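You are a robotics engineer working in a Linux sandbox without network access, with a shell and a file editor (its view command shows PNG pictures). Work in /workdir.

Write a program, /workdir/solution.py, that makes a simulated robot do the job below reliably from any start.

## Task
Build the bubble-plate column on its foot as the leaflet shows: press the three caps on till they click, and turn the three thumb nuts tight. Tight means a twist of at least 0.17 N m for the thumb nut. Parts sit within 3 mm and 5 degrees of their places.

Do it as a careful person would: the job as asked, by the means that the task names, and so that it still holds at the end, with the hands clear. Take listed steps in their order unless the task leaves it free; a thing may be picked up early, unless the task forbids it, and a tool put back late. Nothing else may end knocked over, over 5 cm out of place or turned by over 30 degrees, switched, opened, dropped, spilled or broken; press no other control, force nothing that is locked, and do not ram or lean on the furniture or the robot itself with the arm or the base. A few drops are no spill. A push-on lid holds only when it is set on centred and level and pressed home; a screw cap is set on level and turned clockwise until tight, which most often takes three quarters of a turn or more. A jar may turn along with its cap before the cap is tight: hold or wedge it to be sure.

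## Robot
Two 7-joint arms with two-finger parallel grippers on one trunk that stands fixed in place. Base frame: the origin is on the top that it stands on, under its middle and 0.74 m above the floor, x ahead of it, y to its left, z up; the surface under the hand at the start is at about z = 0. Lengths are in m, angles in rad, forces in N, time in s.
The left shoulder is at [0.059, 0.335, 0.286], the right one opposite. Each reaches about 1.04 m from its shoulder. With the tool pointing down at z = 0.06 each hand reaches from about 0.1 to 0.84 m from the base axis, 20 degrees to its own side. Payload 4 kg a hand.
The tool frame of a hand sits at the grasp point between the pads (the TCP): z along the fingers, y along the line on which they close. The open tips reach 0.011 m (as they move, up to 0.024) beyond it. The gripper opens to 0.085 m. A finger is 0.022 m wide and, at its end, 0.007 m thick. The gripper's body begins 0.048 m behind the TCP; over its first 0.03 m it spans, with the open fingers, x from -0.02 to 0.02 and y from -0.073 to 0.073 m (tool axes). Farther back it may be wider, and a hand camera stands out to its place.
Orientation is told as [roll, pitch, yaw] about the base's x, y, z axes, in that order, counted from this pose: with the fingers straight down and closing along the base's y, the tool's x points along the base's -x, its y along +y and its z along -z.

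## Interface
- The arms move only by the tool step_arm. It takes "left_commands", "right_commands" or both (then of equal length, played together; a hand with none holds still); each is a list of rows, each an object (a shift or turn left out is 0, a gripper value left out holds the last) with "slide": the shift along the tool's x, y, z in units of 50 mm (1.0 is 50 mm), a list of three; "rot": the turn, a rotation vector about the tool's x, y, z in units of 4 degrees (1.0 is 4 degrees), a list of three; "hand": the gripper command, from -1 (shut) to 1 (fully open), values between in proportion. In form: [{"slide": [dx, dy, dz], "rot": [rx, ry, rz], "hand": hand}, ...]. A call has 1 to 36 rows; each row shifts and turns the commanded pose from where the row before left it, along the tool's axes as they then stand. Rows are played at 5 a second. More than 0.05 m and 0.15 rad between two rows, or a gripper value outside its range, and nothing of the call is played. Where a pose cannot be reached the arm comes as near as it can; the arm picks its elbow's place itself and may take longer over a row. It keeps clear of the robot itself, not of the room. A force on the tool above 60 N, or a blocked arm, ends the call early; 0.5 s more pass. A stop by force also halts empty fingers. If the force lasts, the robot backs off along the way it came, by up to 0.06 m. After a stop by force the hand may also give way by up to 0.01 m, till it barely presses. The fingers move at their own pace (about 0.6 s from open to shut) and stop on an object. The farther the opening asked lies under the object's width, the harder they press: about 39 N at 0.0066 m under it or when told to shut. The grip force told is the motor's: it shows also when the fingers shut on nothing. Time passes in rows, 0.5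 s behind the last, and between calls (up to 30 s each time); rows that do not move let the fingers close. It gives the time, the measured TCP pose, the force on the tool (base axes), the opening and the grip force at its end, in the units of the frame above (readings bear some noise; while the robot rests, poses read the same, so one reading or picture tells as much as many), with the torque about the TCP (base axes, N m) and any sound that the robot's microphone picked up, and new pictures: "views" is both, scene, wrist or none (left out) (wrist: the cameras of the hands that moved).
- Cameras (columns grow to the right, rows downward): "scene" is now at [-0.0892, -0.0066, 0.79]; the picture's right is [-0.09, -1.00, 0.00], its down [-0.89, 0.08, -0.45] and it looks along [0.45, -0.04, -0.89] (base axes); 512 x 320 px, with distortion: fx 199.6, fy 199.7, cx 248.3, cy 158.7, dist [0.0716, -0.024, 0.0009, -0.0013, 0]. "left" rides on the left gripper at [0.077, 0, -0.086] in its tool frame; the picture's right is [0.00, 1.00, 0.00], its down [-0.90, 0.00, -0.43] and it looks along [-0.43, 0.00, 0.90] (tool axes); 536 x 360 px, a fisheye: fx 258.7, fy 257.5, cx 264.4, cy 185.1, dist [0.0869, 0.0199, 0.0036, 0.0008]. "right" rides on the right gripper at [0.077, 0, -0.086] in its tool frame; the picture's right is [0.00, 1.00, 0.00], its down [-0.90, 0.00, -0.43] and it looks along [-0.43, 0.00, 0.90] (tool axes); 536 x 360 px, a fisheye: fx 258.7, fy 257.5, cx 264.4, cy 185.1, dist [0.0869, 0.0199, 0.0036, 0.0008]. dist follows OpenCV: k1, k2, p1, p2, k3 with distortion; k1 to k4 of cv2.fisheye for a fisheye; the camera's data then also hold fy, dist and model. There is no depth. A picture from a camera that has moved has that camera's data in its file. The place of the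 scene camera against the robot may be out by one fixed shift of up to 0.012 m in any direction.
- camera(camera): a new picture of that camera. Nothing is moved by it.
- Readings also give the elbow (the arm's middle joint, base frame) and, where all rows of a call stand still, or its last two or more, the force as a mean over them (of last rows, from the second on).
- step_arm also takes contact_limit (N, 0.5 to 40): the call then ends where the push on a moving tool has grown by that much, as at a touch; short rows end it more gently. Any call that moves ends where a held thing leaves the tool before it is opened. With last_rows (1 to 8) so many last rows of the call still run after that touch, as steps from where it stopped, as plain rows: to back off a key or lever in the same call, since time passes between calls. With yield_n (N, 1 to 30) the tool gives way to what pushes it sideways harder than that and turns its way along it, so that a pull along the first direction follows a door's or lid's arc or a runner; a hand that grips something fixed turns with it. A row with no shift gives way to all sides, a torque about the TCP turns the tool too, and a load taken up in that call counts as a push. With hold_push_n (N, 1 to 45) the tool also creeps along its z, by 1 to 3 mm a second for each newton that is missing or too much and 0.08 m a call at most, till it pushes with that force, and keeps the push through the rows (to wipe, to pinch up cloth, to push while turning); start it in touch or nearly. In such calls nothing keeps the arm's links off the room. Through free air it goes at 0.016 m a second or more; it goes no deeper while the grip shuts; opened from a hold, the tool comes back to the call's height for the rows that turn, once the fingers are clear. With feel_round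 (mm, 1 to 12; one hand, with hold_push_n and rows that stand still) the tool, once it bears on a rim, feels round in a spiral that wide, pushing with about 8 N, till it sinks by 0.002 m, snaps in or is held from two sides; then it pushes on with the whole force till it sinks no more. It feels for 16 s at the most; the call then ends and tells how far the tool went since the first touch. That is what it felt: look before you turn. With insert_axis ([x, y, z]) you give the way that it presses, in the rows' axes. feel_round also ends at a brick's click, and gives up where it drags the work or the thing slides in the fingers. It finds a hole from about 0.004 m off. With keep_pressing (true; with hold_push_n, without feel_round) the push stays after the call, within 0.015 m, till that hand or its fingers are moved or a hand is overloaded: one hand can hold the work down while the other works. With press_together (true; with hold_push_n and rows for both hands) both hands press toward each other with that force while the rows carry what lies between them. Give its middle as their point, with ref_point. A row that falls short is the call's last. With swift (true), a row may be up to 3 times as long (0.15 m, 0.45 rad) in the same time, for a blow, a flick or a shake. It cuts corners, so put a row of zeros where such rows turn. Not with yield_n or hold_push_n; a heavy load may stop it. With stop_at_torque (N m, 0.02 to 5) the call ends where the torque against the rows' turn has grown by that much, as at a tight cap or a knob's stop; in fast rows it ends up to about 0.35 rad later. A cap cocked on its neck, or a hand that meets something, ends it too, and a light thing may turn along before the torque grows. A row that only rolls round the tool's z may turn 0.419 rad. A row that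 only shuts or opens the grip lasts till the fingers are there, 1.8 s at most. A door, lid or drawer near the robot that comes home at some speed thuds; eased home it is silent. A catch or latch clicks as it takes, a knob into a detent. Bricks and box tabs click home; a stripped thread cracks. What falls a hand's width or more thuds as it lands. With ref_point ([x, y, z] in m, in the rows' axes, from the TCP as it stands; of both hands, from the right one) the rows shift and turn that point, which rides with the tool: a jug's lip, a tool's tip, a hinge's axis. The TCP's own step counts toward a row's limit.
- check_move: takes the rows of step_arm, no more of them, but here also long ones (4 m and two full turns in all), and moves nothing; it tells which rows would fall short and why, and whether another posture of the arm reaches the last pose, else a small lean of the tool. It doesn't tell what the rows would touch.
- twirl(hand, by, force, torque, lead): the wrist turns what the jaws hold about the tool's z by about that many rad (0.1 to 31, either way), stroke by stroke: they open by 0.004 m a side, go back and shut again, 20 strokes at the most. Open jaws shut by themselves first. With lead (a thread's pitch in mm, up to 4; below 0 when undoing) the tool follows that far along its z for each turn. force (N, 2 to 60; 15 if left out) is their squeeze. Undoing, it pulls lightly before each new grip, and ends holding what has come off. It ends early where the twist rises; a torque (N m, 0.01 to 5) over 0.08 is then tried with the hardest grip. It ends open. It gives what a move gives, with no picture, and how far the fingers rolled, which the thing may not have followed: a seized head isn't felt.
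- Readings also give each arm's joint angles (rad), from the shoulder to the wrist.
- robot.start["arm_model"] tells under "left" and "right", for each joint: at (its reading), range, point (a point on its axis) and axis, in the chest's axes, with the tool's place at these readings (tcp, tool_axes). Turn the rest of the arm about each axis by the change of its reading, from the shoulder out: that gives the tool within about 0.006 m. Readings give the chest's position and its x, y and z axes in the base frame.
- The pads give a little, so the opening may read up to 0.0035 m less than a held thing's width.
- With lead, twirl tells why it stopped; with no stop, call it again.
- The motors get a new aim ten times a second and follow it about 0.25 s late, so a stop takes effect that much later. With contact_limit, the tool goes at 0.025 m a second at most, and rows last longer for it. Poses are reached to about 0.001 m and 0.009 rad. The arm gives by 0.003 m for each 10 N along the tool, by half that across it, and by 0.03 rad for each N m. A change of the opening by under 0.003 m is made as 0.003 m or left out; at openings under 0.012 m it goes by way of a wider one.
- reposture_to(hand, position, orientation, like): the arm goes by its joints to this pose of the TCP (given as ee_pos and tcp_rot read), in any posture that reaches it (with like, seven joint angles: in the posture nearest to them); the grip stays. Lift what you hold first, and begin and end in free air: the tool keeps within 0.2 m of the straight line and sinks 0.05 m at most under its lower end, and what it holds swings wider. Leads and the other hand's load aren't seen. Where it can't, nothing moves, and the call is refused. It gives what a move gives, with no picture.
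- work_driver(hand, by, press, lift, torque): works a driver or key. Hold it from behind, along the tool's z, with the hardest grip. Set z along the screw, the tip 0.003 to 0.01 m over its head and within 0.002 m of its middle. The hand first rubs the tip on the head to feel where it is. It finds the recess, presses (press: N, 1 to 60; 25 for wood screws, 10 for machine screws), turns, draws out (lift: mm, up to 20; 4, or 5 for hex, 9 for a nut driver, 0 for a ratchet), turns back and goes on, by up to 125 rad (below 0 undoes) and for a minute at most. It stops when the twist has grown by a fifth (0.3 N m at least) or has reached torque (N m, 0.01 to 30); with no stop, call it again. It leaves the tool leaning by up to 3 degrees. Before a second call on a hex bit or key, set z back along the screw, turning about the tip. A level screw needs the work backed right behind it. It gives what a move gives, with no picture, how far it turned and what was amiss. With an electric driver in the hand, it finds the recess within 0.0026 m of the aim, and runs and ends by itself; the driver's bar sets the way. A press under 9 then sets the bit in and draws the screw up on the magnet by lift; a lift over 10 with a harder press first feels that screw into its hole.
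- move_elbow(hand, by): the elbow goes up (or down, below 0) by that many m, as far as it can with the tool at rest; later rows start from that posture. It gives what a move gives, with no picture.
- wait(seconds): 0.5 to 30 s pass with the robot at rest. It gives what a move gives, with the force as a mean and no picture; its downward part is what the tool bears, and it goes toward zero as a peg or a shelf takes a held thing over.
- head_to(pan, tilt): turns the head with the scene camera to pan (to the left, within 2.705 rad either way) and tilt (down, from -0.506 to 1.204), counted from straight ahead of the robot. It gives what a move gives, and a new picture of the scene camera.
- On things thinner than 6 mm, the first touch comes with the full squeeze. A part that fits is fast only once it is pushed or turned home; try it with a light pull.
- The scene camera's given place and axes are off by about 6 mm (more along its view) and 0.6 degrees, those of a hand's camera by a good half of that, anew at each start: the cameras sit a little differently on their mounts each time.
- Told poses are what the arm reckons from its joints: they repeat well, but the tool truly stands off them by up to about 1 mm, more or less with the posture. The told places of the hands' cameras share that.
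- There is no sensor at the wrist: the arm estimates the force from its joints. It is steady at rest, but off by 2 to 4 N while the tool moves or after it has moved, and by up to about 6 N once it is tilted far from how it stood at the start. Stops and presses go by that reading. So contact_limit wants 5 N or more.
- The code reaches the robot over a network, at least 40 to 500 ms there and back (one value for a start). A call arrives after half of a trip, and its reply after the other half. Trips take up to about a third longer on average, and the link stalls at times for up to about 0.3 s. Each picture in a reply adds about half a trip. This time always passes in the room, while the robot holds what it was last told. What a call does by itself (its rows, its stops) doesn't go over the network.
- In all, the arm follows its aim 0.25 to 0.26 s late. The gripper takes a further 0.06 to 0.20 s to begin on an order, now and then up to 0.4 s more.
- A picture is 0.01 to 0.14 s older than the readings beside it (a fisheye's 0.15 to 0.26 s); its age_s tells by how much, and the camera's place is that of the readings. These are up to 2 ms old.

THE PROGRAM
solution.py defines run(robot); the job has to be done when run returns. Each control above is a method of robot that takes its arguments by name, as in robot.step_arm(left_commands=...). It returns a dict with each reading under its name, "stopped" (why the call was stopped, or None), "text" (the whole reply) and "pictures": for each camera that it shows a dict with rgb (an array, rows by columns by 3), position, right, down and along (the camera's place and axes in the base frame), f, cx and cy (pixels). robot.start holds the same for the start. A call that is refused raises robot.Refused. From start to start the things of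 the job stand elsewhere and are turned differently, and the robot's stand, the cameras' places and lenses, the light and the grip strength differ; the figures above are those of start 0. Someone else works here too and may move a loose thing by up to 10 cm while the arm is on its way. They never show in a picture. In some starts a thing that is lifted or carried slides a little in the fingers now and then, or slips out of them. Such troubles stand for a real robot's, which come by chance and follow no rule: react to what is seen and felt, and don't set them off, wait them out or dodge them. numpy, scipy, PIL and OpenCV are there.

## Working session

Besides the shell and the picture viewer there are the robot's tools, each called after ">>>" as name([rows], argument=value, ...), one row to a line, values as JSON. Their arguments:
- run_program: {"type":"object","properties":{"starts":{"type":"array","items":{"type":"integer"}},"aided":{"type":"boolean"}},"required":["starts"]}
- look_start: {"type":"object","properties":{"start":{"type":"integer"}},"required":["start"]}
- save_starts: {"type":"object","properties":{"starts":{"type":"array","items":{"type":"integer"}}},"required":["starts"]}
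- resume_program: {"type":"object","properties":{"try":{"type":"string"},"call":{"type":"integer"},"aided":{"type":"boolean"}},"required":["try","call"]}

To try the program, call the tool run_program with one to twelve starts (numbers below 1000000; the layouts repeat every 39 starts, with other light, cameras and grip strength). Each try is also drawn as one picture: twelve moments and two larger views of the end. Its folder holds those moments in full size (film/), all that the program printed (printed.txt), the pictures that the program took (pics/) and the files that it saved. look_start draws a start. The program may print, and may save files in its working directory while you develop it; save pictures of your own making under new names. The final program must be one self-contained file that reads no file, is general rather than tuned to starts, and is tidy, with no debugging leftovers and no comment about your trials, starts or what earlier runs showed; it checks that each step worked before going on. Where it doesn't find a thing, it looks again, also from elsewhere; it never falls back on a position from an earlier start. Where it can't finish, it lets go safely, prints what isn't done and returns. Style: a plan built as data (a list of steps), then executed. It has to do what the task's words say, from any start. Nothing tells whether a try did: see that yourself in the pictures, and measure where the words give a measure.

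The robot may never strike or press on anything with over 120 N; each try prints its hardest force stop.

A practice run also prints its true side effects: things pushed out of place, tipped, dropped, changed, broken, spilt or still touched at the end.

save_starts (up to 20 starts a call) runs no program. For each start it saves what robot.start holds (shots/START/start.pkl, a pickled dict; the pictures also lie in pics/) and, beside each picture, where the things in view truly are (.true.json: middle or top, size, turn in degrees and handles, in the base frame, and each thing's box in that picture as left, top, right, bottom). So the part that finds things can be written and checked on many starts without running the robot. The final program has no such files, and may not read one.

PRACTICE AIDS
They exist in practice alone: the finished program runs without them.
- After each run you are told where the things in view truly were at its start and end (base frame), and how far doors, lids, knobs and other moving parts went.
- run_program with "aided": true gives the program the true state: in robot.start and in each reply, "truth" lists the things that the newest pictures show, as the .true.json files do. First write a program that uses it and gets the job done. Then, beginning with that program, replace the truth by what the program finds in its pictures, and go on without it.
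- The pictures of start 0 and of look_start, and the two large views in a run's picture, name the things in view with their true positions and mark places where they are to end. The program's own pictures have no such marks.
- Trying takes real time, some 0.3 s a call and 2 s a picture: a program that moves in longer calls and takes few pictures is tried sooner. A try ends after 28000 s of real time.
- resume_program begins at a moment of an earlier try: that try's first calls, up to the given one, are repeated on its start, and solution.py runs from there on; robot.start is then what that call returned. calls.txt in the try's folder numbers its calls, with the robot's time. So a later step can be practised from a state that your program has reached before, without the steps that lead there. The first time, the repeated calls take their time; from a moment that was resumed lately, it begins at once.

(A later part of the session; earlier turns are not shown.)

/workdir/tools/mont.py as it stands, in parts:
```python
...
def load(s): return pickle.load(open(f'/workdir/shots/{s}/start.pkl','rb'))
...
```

>>> run_program(starts=[1,6], aided=true)

```text
start 1: the program crashed; ended at 17 s after 5 calls; force stops 0; side effects: none; picture: runs/023_start1/film.png
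truly, at the start (base frame, m): bubble plate middle [0.649, -0.041, 0.027], turned -16.0 degrees; overflow pipe middle [0.835, -0.095, 0.024], turned -101.0 degrees; sight glass middle [0.431, -0.117, 0.035], turned 78.0 degrees; red gasket middle [0.281, 0.207, 0.005], turned -134.0 degrees; brass flange middle [0.25, -0.045, 0.018], turned -46.0 degrees; bubble cap middle [0.566, 0.075, 0.011], turned -140.0 degrees; bubble cap middle [0.482, 0.195, 0.011], turned 159.0 degrees; bubble cap middle [0.694, 0.124, 0.011], turned -31.0 degrees; thumb nut middle [0.389, 0.197, 0.008], turned -108.0 degrees; thumb nut middle [0.093, -0.168, 0.008], turned -64.0 degrees; thumb nut middle [0.127, 0.077, 0.008], turned -119.0 degrees; leaflet middle [0.463, -0.286, 0.133], turned -179.0 degrees
truly, at the end (base frame, m): bubble plate middle [0.649, -0.041, 0.027], turned -16.0 degrees; overflow pipe middle [0.835, -0.095, 0.024], turned -101.0 degrees; sight glass middle [0.431, -0.117, 0.035], turned 78.0 degrees; red gasket middle [0.281, 0.207, 0.005], turned -134.0 degrees; brass flange middle [0.25, -0.045, 0.018], turned -46.0 degrees; bubble cap middle [0.566, 0.075, 0.011], turned -140.0 degrees; bubble cap middle [0.482, 0.195, 0.011], turned 159.0 degrees; bubble cap middle [0.694, 0.124, 0.011], turned -31.0 degrees; thumb nut middle [0.389, 0.197, 0.008], turned -108.0 degrees; thumb nut middle [0.093, -0.168, 0.008], turned -64.0 degrees; thumb nut middle [0.127, 0.077, 0.008], turned -119.0 degrees; leaflet middle [0.463, -0.286, 0.133], turned -179.0 degrees
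   [8] step_arm {'left_commands': 36} p [209.9 599.8 362.1] yaw -134.9 tilt 0.1 F [2.8, 0.4, -0.2] w 0.0853 g 0.0 q [-0.8 -0.   0.3  1.7  0.   1.5  0.3]  
   [9] step_arm {'left_commands': 4} p [162.8 611.8 361.8] yaw -109.8 tilt 0.3 F [3.1, 0.0, 1.2] w 0.0853 g 0.1 q [-0.8 -0.   0.4  1.7  0.   1.5 -0. ]  
   [16] step_arm {'right_commands': 36} p [ 401.6 -395.5  375.3] yaw -125.5 tilt 0.8 F [-0.5, 0.8, -0.8] w 0.0853 g 0.0 q [ 0.1  0.1  0.4  1.6 -0.   1.5  1.2] stopped in row 24 (right hand): the arm was blocked (forearm on something outside); the commanded pose is now  {'the right forearm leant on something, up to 65 N': '', 'hardest press of base, trunk or arm so far': '55 N', 'stops so far': 1}
Traceback (most recent call last):
  File "solution.py", line 304, in run
    for a in arms: park(a)
                   ~~~~^^^
  File "solution.py", line 303, in park
    g=a.from_posture([0.30,a.side*70*DEG,0.36,np.pi,0,0]); a.go(g,a.arc(g),width=FULL_OPEN)
                                                           ~~~~^^^^^^^^^^^^^^^^^^^^^^^^^^^^
  File "solution.py", line 268, in go
    raise Trouble(f"the {self.name} arm was {stopped}")
<run_path>.Trouble: the right arm was stopped in row 24 (right hand): the arm was blocked (forearm on something outside); the commanded pose is now the measured one

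start 6: the program ran to its end; ended at 95 s after 72 calls; force stops 0; side effects: none; picture: runs/023_start6/film.png
truly, at the start (base frame, m): bubble plate middle [0.414, 0.333, 0.027], turned 173.0 degrees; overflow pipe middle [0.169, 0.362, 0.024], turned -179.0 degrees; sight glass middle [0.16, 0.125, 0.035], turned 156.0 degrees; red gasket middle [0.241, -0.107, 0.005], turned 147.0 degrees; brass flange middle [0.395, -0.02, 0.018], turned -101.0 degrees; bubble cap middle [0.169, 0.223, 0.011], turned 75.0 degrees; bubble cap middle [0.249, 0.274, 0.011], turned -124.0 degrees; bubble cap middle [0.247, 0.575, 0.011], turned 37.0 degrees; thumb nut middle [0.268, 0.019, 0.008], turned 72.0 degrees; thumb nut middle [0.202, -0.265, 0.008], turned -61.0 degrees; thumb nut middle [0.089, -0.098, 0.008], turned 147.0 degrees; peg block middle [0.38, 0.47, 0.015], turned -90.0 degrees; plate rest middle [0.383, 0.331, 0.009], turned -109.0 degrees; leaflet middle [0.637, 0.239, 0.133], turned -92.0 degrees
truly, at the end (base frame, m): bubble plate middle [0.414, 0.333, 0.027], turned 173.0 degrees; overflow pipe middle [0.169, 0.362, 0.024], turned -179.0 degrees; sight glass middle [0.16, 0.125, 0.035], turned 156.0 degrees; red gasket middle [0.241, -0.107, 0.005], turned 147.0 degrees; brass flange middle [0.395, -0.02, 0.018], turned -101.0 degrees; bubble cap middle [0.169, 0.223, 0.011], turned 75.0 degrees; bubble cap middle [0.249, 0.274, 0.011], turned -124.0 degrees; bubble cap middle [0.247, 0.575, 0.011], turned 37.0 degrees; thumb nut middle [0.268, 0.019, 0.008], turned 72.0 degrees; thumb nut middle [0.202, -0.265, 0.008], turned -61.0 degrees; thumb nut middle [0.089, -0.098, 0.008], turned 147.0 degrees; peg block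 middle [0.38, 0.47, 0.015], turned -90.0 degrees; copper cup middle [0.165, -0.895, 0.021], turned -90.0 degrees
6
   [44] step_arm {'left_commands': 4} p [270.5 270.2 320.9] yaw 90.2 tilt 0.4 F [2.2, -2.4, -0.5] w 0.0853 g 0.2 q [ 1.1 -0.3  0.6  2.   0.2  1.4  1. ]  
strain 0.71
   [47] step_arm {'left_commands': 4} p [270.6 419.6 320.4] yaw 90.2 tilt 0.3 F [0.6, -1.4, 0.1] w 0.0853 g 0.1 q [ 1.  -0.5  0.9  2.   0.4  1.5  1.4]  
strain 0.87
   [50] step_arm {'left_commands': 4} p [270.4 569.8 319.5] yaw 90.2 tilt 0.4 F [0.5, -0.8, -0.9] w 0.0853 g 0.0 q [ 1.1 -0.6  1.3  1.8  0.6  1.5  1.7]  
   [55] step_arm {'left_commands': 20} p [162.3 611.7 360.6] yaw -109.8 tilt 0.3 F [1.4, 0.2, -0.2] w 0.0853 g 0.0 q [ 0.1 -0.1  1.1  1.7  0.1  1.5 -0.2]  
strain 0.73
   [61] step_arm {'right_commands': 20} p [ 549.9 -570.1  320.6] yaw -90.0 tilt 0.2 F [0.4, 0.0, -1.9] w 0.0853 g 0.1 q [-0.2  0.6  0.5  1.  -0.3  1.6  2.2]  
strain 0.63
   [64] step_arm {'right_commands': 4} p [ 550.7 -420.1  320.7] yaw -90.1 tilt 0.1 F [-0.3, 0.6, -1.2] w 0.0853 g 0.1 q [ 0.1  0.5  0.5  1.2 -0.2  1.5  1.9]  
strain 0.52
   [67] step_arm {'right_commands': 4} p [ 550.5 -269.8  320.4] yaw -90.2 tilt 0.3 F [-0.3, 0.3, -1.2] w 0.0853 g 0.1 q [ 0.4  0.5  0.4  1.3 -0.2  1.5  1.6]  
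strain 0.64
   [70] step_arm {'right_commands': 4} p [ 550.5 -119.4  320.4] yaw -90.2 tilt 0.2 F [1.9, 1.4, -1.5] w 0.0853 g 0.0 q [ 0.6  0.6  0.4  1.1 -0.2  1.5  1.3]  
strain 0.92
   [72] step_arm {'right_commands': 4} p [550.3  30.3 319.9] yaw -90.2 tilt 0.2 F [0.4, 0.2, -0.2] w 0.0853 g 0.1 q [ 0.7  0.8  0.3  0.6 -0.2  1.7  1. ]  
strain 0.44
   [76] step_arm {'right_commands': 8} p [269.9  30.5 320.7] yaw -90.1 tilt 0.4 F [-0.2, 1.1, 0.1] w 0.0853 g 0.1 q [ 1.3  0.3  0.3  1.5 -0.1  1.4  0.6]  
strain 0.33
   [79] step_arm {'right_commands': 4} p [ 270.1 -120.3  320.2] yaw -90.1 tilt 0.3 F [1.3, 0.8, -1.5] w 0.0853 g 0.1 q [ 1.2 -0.   0.4  1.8  0.   1.3  0.8]  
strain 0.46
   [82] step_arm {'right_commands': 4} p [ 270.3 -270.2  320. ] yaw -90.2 tilt 0.3 F [1.1, 0.8, -0.3] w 0.0853 g 0.1 q [ 1.1 -0.3  0.6  2.   0.2  1.4  1. ]  
strain 0.71
   [85] step_arm {'right_commands': 4} p [ 270.3 -419.3  320.6] yaw -90.2 tilt 0.2 F [1.2, 0.8, -1.6] w 0.0853 g 0.0 q [ 1.  -0.5  0.9  2.   0.4  1.5  1.4]  
strain 0.87
   [88] step_arm {'right_commands': 4} p [ 270.8 -569.6  320.3] yaw -90.1 tilt 0.4 F [-0.1, 1.0, -0.9] w 0.0853 g 0.1 q [ 1.1 -0.6  1.3  1.8  0.6  1.5  1.7]  
   [94] step_arm {'right_commands': 20} p [ 163.  -611.1  360.5] yaw 109.8 tilt 0.4 F [1.1, 0.5, -0.2] w 0.0853 g 0.2 q [ 0.  -0.2  1.1  1.7  0.1  1.5 -0.2]
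```

```bash
cd /workdir; ls; ls src tools runs; wc -l src/* tools/*.py; cat src/a_head.py
```

```text
pics
runs
shots
solution.py
src
start0
tools
v
runs:
002_start1
004_start0
005_start25
006_start25
007_start25
008_start25
009_start25
010_start25
011_start25
012_start25
013_start25
014_start25
015_start25
016_start25
017_start25
018_start25
019_start25
020_start25
021_start25
022_start25
023_start1
023_start6

src:
a_head.py
b_hand.py
z_debug.py

tools:
base.py
fix25.pkl
m2.py
m3.py
m4.py
m_foot.py
mfit.py
mont.py
show.py
tab.py
xb.py
   92 src/a_head.py
  197 src/b_hand.py
    7 src/z_debug.py
   41 tools/base.py
   12 tools/m2.py
   15 tools/m3.py
   51 tools/m4.py
   19 tools/m_foot.py
   93 tools/mfit.py
   10 tools/mont.py
    9 tools/show.py
   12 tools/tab.py
   75 tools/xb.py
  633 total
"""Builds the bubble-plate column on its foot: plate, pipe, three caps, glass, gasket, flange and three thumb nuts.

Lengths are in metres, angles in radians, poses are 4 x 4 matrices in the base frame.
"""
import itertools
from dataclasses import dataclass, field
from functools import lru_cache

import cv2
import numpy as np
from scipy import ndimage
from scipy.spatial.transform import Rotation

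MM = 0.001
DEG = np.pi / 180
TURN = 2 * np.pi
UP = np.array([0.0, 0.0, 1.0])


class Trouble(Exception):
    """A step did not work."""


# ---------------------------------------------------------------- geometry

def pose(position=(0, 0, 0), rotation=None):
    T = np.eye(4)
    T[:3, 3] = position
    if rotation is not None:
        T[:3, :3] = rotation
    return T


def rot(vector):
    return cv2.Rodrigues(np.asarray(vector, float))[0]


def rotvec(R):
    return Rotation.from_matrix(R[:3, :3]).as_rotvec()


def spin(angle):
    return pose(rotation=rot([0, 0, angle]))


def inverse(T):
    return pose(-T[:3, :3].T @ T[:3, 3], T[:3, :3].T)


def apply(T, points):
    return points @ T[:3, :3].T + T[:3, 3]


def shifted(T, shift):
    return pose(T[:3, 3] + shift, T[:3, :3])


def unit(vector):
    return vector / (np.linalg.norm(vector, axis=-1, keepdims=True) + 1e-12)


def polar(radius, angle, z=0.0):
    return np.array([radius * np.cos(angle), radius * np.sin(angle), z])


def wrap(angle, period=TURN):
    return (angle + period / 2) % period - period / 2


def lean_to(axis):
    """The rotation vector that takes the vertical to this axis by the shortest way."""
    hinge = np.cross(UP, axis)
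    if np.linalg.norm(hinge) < 1e-9:
        return np.array([0.0 if axis[2] > 0 else np.pi, 0.0, 0.0])
    return unit(hinge) * np.arctan2(np.linalg.norm(hinge), axis[2])


def tilt_of(T):
    return float(np.arccos(np.clip(T[2, 2], -1, 1)))


def yaw_of(T):
    """The turn of a pose about its own axis, once that axis is stood upright."""
    R = rot(-lean_to(T[:3, 2])) @ T[:3, :3]
    return float(np.arctan2(R[1, 0], R[0, 0]))


def apart(a, b):
    """The distance between two poses or points, seen from above."""
    a, b = (p[:2, 3] if np.ndim(p) == 2 else np.asarray(p)[:2] for p in (a, b))
    return float(np.linalg.norm(a - b))
```

```bash
cd /workdir; cat src/b_hand.py src/z_debug.py; cat /tmp/body.py
```

```text
# ---------------------------------------------------------------- the hand

DOWN = pose(rotation=np.diag([-1.0, 1.0, -1.0]))
CAMERA_MOUNT = pose([0.077, 0, -0.086], np.array([[0, 1, 0], [-0.9025, 0, -0.4307], [-0.4307, 0, 0.9025]]).T)
FULL_OPEN = 0.0851
WRIST = 0.3095
UPPER_ARM, FOREARM = 0.4208, 0.3143


def tip_reach(width):
    """How far the finger tips stand beyond the TCP at this opening."""
    return np.sqrt(0.0575 ** 2 - (width / 2 - 0.0057) ** 2) - 0.033


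def hand_boxes(width):
    """The hand at this opening as boxes (lowest corner, highest corner) in tool axes."""
    w, t = width / 2 / MM, tip_reach(width) / MM
    knee = np.interp(w, [0, 10, 42.5], [60, 64, 70]), np.interp(w, [0, 10, 42.5], [-62, -68, -88])
    finger = [(11, w, w + 7, t - 38, t), (9, w, w + 13, t - 38, t - 6), (13.5, w - 1, w + 17, t - 50, t - 33)]
    for share in np.linspace(0, 1, 6):
        y, z = w + 26 + share * (knee[0] - 6 - w - 26), t - 45 + share * (knee[1] + 5 - t + 45)
        finger.append((13.5 + 4.5 * min(1, 2 * share), y - 10, y + 7, z - 7, z + 6))
        y, z = w + 6 + share * (7 - w), t - 43 + share * (-34 - t)
        finger.append((15 + 4.5 * min(1, 2 * share), y - 6, y + 6, z - 6, z + 6))
    boxes = [[(-x, y0, z0), (x, y1, z1)] for x, y0, y1, z0, z1 in finger]
    boxes += [[(-x, -y1, z0), (x, -y0, z1)] for x, y0, y1, z0, z1 in finger]
    boxes += [[(-15, -22, -65), (15, 22, -47)], [(-20, -knee[0], -100), (20, knee[0], -62)],
              [(-38, -38, -200), (38, 38, -98)], [(-57, -16, -118), (-30, 16, -79)],
              [(35, -46, -164), (81, 46, -139)], [(-46, -46, -360), (46, 46, -200)],
              [(35, -14, -125), (98, 14, -81)]]
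    return np.array(boxes) * MM


def gaps(points, boxes):
    """The distance from each point to the nearest of the boxes."""
    beyond = np.maximum(boxes[:, 0] - points[:, None], points[:, None] - boxes[:, 1])
    return np.sqrt((np.maximum(beyond, 0) ** 2).sum(2).min(1))


def behind_boxes(eye, rays, boxes):
    """Which of the rays from the eye meet a box before they end."""
    rays = np.where(np.abs(rays) < 1e-9, 1e-9, rays)
    hit = np.zeros(len(rays), bool)
    for low, high in boxes:
        a, b = (low - eye) / rays, (high - eye) / rays
        enter, leave = np.minimum(a, b).max(1), np.maximum(a, b).min(1)
        hit |= (enter < leave) & (enter > 0) & (enter < 1)
    return hit


def grown(boxes, margin):
    return boxes + np.array([[-margin], [margin]])


class Arm:
    """One arm, which keeps count of the pose that it was last told to take."""

    def __init__(self, robot, name, readings):
        self.robot, self.name, self.readings = robot, name, readings
        self.side = 1 if name == "left" else -1
        self.shoulder = np.array([0.06, 0.33 * self.side, 0.286])
        self.aim = self.pose
        self.camera_fix = np.zeros(9)
        self.heard = []

    def reading(self, key):
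        return self.readings[f"{self.name}_{key}"]

    @property
    def pose(self):
        return pose(self.reading("ee_pos"), Rotation.from_euler("xyz", self.reading("tcp_rot")).as_matrix()) @ DOWN

    @property
    def width(self):
        return self.reading("grip_width")

    def call(self, control, **arguments):
        try:
            reply = getattr(self.robot, control)(**arguments)
        except self.robot.Refused as refusal:
            raise Trouble(f"{control} was refused: {refusal}") from None
        self.readings.update(reply)
        self.readings["stopped"] = reply.get("stopped")
        if reply.get("heard"):
            self.heard.append(str(reply["heard"]))
        trace(self, control, arguments, reply)  #D
        return reply

    def posture(self, T):
        """A tool pose as the wrist's distance and heading from the shoulder, the height, the roll and the lean."""
        out = T[:3, 3] - WRIST * T[:3, 2] - self.shoulder
        heading = np.arctan2(out[1], out[0])
        turned = spin(-heading) @ T @ DOWN
        return np.array([np.hypot(*out[:2]), heading, T[2, 3], yaw_of(turned) % TURN, *lean_to(turned[:3, 2])[:2]])

    def from_posture(self, posture):
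        distance, heading, height, roll, *lean = posture
        T = spin(heading) @ pose(rotation=rot([*lean, 0])) @ spin(roll) @ DOWN
        T[:2, 3] = (self.shoulder + polar(distance, heading) + WRIST * T[:3, 2])[:2]
        T[2, 3] = height
        return T

    def present_posture(self):
        posture = self.posture(self.aim)
        roll = np.pi - self.side * self.reading("joint angles")[6]
        posture[3] = roll + wrap(posture[3] - roll)
        return posture

    def strain(self, T):
        """How near the arm is to the ends of its joints at this pose, with the elbow up: 1 or more is out of reach."""
        out = T[:3, 3] - WRIST * T[:3, 2] - self.shoulder
        span = np.linalg.norm(out)
        if not 0.252 < span < 0.718 or np.hypot(*out[:2]) < 0.12:
            return np.inf
        level = unit(np.cross(UP, out))
        bend = np.arccos((span ** 2 + FOREARM ** 2 - UPPER_ARM ** 2) / (2 * span * FOREARM))
        forearm = rot(level * bend) @ unit(out)
        hinge = unit(np.cross(forearm, T[:3, 2]))
        twist = np.arccos(np.clip(hinge @ level, -1, 1))
        flex = np.arccos(np.clip(forearm @ T[:3, 2], -1, 1))
        roll = np.arccos(np.clip(-hinge @ T[:3, 1], -1, 1))
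        heading = abs(np.arctan2(out[1], out[0]))
        return max(abs(span - 0.485) / 0.233, twist / (95 * DEG), abs(flex - 62 * DEG) / (54 * DEG),
                   roll / (160 * DEG), heading / (135 * DEG))

    def arc(self, goal, start=None, count=40):
        """Poses on a way round the shoulder that never winds the wrist past its stop."""
        a, b = self.present_posture() if start is None else self.posture(start), self.posture(goal)
        return [self.from_posture(a + (b - a) * share) for share in np.linspace(0, 1, count + 1)[1:]]

    def line(self, goal, count=40):
        turn, shift = rotvec(inverse(self.aim) @ goal), goal[:3, 3] - self.aim[:3, 3]
        return [pose(self.aim[:3, 3] + shift * share, self.aim[:3, :3] @ rot(turn * share))
                for share in np.linspace(0, 1, count + 1)[1:]]

    def rows(self, path, stride):
        """Rows that follow the path from the present aim, each at most one stride long."""
        rows, at = [], self.aim
        for T, following in zip(path, path[1:] + [None]):
            if following is not None:
                further = inverse(at) @ following
                if np.linalg.norm(further[:3, 3]) <= stride and np.linalg.norm(rotvec(further)) <= 0.14:
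                    continue
            step = inverse(at) @ T
            shift, turn = step[:3, 3], rotvec(step)
            parts = int(max(np.linalg.norm(shift) / stride, np.linalg.norm(turn) / 0.14) * 0.999) + 1
            rows += [{"slide": (rot(-turn * i / parts) @ shift / parts / 0.05).tolist(),
                      "rot": (turn / parts / (4 * DEG)).tolist()} for i in range(parts)]
            at = T
        return rows

    def play(self, rows, **options):
        """Plays the rows; tells why they were stopped, if they were."""
        for first in range(0, len(rows), 36):
            reply = self.call("step_arm", **{f"{self.name}_commands": rows[first:first + 36]}, **options)
            if reply["stopped"]:
                self.aim = self.pose
                return reply["stopped"]
        return None

    def follow(self, path, stride=0.04, width=None, **options):
        rows = self.rows(path, stride)
        if width is not None:
            rows[0]["hand"] = self.opening(width)
        self.aim = path[-1]
        return self.play(rows, **options)

    def go(self, goal, path=None, stride=0.04, width=None):
        """Moves through free air and comes to rest at the goal."""
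        for _ in range(3):
            stopped = self.follow(path or self.line(goal), stride, width)
            self.rest()
            miss = inverse(goal) @ self.pose
            if stopped:
                raise Trouble(f"the {self.name} arm was {stopped}")
            if np.linalg.norm(miss[:3, 3]) < 2 * MM and np.linalg.norm(rotvec(miss)) < 1 * DEG:
                return
            self.aim = self.pose
            path = self.arc(goal) if np.linalg.norm(rotvec(miss)) > 20 * DEG else None
        if np.linalg.norm(miss[:3, 3]) > 4 * MM or np.linalg.norm(rotvec(miss)) > 2 * DEG:
            raise Trouble(f"the {self.name} arm does not get to its aim")

    def rest(self):
        self.call("wait", seconds=0.5)

    @staticmethod
    def opening(width):
        return float(np.clip(2 * width / FULL_OPEN - 1, -1, 1))

    def grip(self, width):
        self.play([{"hand": self.opening(width)}])

    def picture(self):
        picture = self.robot.camera(camera=self.name)["pictures"][self.name]
        return View(picture, self, self.pose, self.width)


def trace(arm, control, arguments, reply):  #D
    if control == "wait" and not reply.get("heard"): return  #D
    h = arm.name; T = arm.pose  #D
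    extra = {k: v for k, v in reply.items() if not k.startswith(("left", "right", "chest", "head pan", "time_s", "text", "pictures", "truth", "stopped"))}  #D
    opts = {k: (len(v) if k.endswith("commands") else v) for k, v in arguments.items()}  #D
    print(f"   [{reply['time_s']:.0f}] {control} {opts} p {np.round(T[:3, 3] / MM, 1)} yaw {yaw_of(T @ DOWN) / DEG:.1f} tilt {tilt_of(T @ DOWN) / DEG:.1f} F {arm.reading('contact_force')} w {arm.width} g {arm.reading('grasp_force')} q {np.round(arm.reading('joint angles'), 1)}", (reply["stopped"] or "")[:110], extra or "")  #D
import pickle
class View:
    def __init__(s,picture,arm,tool,width): s.d=dict(pic=picture,hand=arm.name,tool=tool,width=width)
def run(robot):
    rd=dict(robot.start); arms=[Arm(robot,n,rd) for n in ('left','right')]
    def park(a):
        g=a.from_posture([0.30,a.side*70*DEG,0.36,np.pi,0,0]); a.go(g,a.arc(g),width=FULL_OPEN)
    for a in arms: park(a)
    out=[]; truth=[]
    for a in arms:
        ys=[0.57,0.42,0.27,0.12,-0.03]
        for x,y in [(0.55,y) for y in ys]+[(0.27,y) for y in ys[::-1]]:
            g=pose([x,y*a.side,0.32])@spin(a.side*np.pi/2)@DOWN
            print('strain',round(a.strain(g),2))
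            a.go(g,a.arc(g))
            r=robot.camera(camera=a.name); out.append(dict(pic=r['pictures'][a.name],hand=a.name,tool=a.pose,width=a.width))
            for t in r.get('truth',[]):
                if not any(u['name']==t['name'] and np.allclose(u['centre'],t['centre'],atol=3e-3) for u in truth): truth.append(t)
        park(a)
    sc=robot.camera(camera='scene')['pictures']['scene']
    pickle.dump(dict(views=out,truth=truth,scene=sc),open('survey.pkl','wb'))
```

View /workdir/runs/023_start1/film.png

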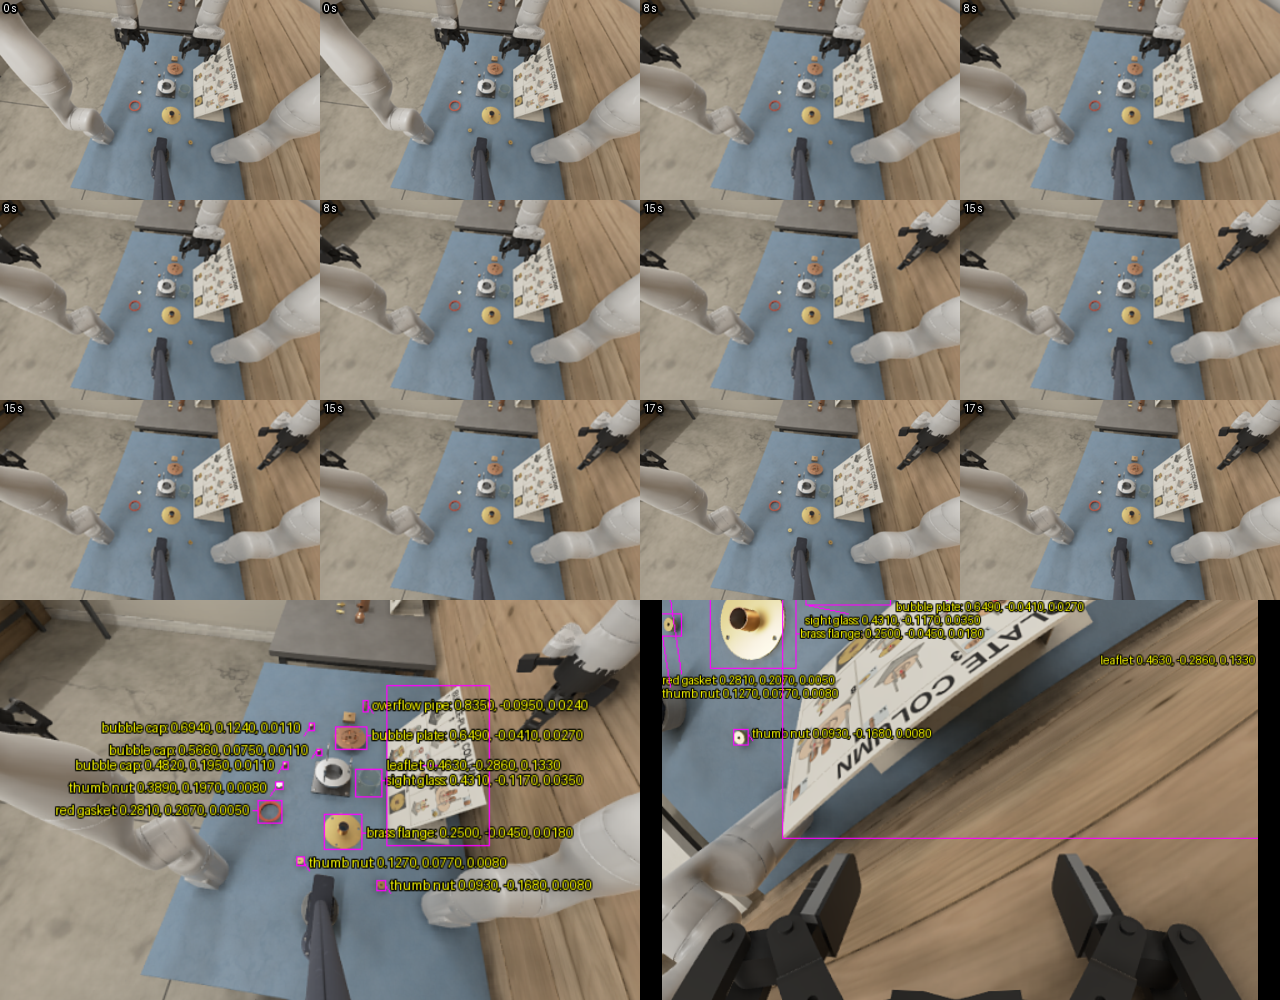

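```bash
cd /workdir; cat tools/tab.py tools/show.py; ls shots/1 shots/1/pics 2>/dev/null; python3 - <<'E'
import sys; sys.path.insert(0,'tools')
import pickle, numpy as np, cv2
ims=[]
for s in range(39):
    d=pickle.load(open(f'shots/{s}/start.pkl','rb'))
    im=d['pictures']['scene']['rgb'].copy()
    im=cv2.resize(im,(384,240),interpolation=cv2.INTER_AREA)
    cv2.putText(im,str(s),(5,20),0,0.7,(255,0,0),2)
    ims.append(im)
ims.append(np.zeros_like(ims[0]))
for k in range(2):
    sub=ims[k*20:(k+1)*20]
    g=np.vstack([np.hstack(sub[i*4:(i+1)*4]) for i in range(5)])
    cv2.imwrite(f'v/all{k}.png',g[...,::-1])
E
```

```text
import json,glob,pickle,numpy as np
def things(s):
    T=[]
    for c in ('scene','left','right'):
        for t in json.load(open(f'/workdir/shots/{s}/pics/000_{c}.true.json'))['things']:
            if not any(u['name']==t['name'] and np.allclose(u['centre'],t['centre'],atol=2e-3) for u in T): T.append(t)
    return T
if __name__=='__main__':
  for s in range(20):
    print('---',s)
    for t in sorted(things(s),key=lambda t:t['name']):
        print('  ',t['name'],t['centre'],t['size'],t['yaw'],t['tilt'],t['foot_top_z'], {k:v for k,v in t.items() if k not in ('name','centre','size','yaw','tilt','foot_top_z','box')} or '')
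import pickle,cv2,numpy as np,sys
def get(f): return pickle.load(open(f,'rb'))
def crop(f,z=4,w=200,h=160):
    p=get(f)['pic']; im=p['rgb'][:,:,::-1]
    x,y=int(p['cx']),int(p['cy'])
    return cv2.resize(im[y-h//2:y+h//2,x-w//2:x+w//2][::-1,::-1],None,fx=z,fy=z,interpolation=cv2.INTER_CUBIC)
def grid(ims,n):
    while len(ims)%n: ims.append(ims[0]*0)
    return np.vstack([np.hstack(ims[i:i+n]) for i in range(0,len(ims),n)])
shots/1:
pics
start.pkl

shots/1/pics:
000_left.json
000_left.png
000_left.true.json
000_right.json
000_right.png
000_right.true.json
000_scene.json
000_scene.png
000_scene.true.json
```

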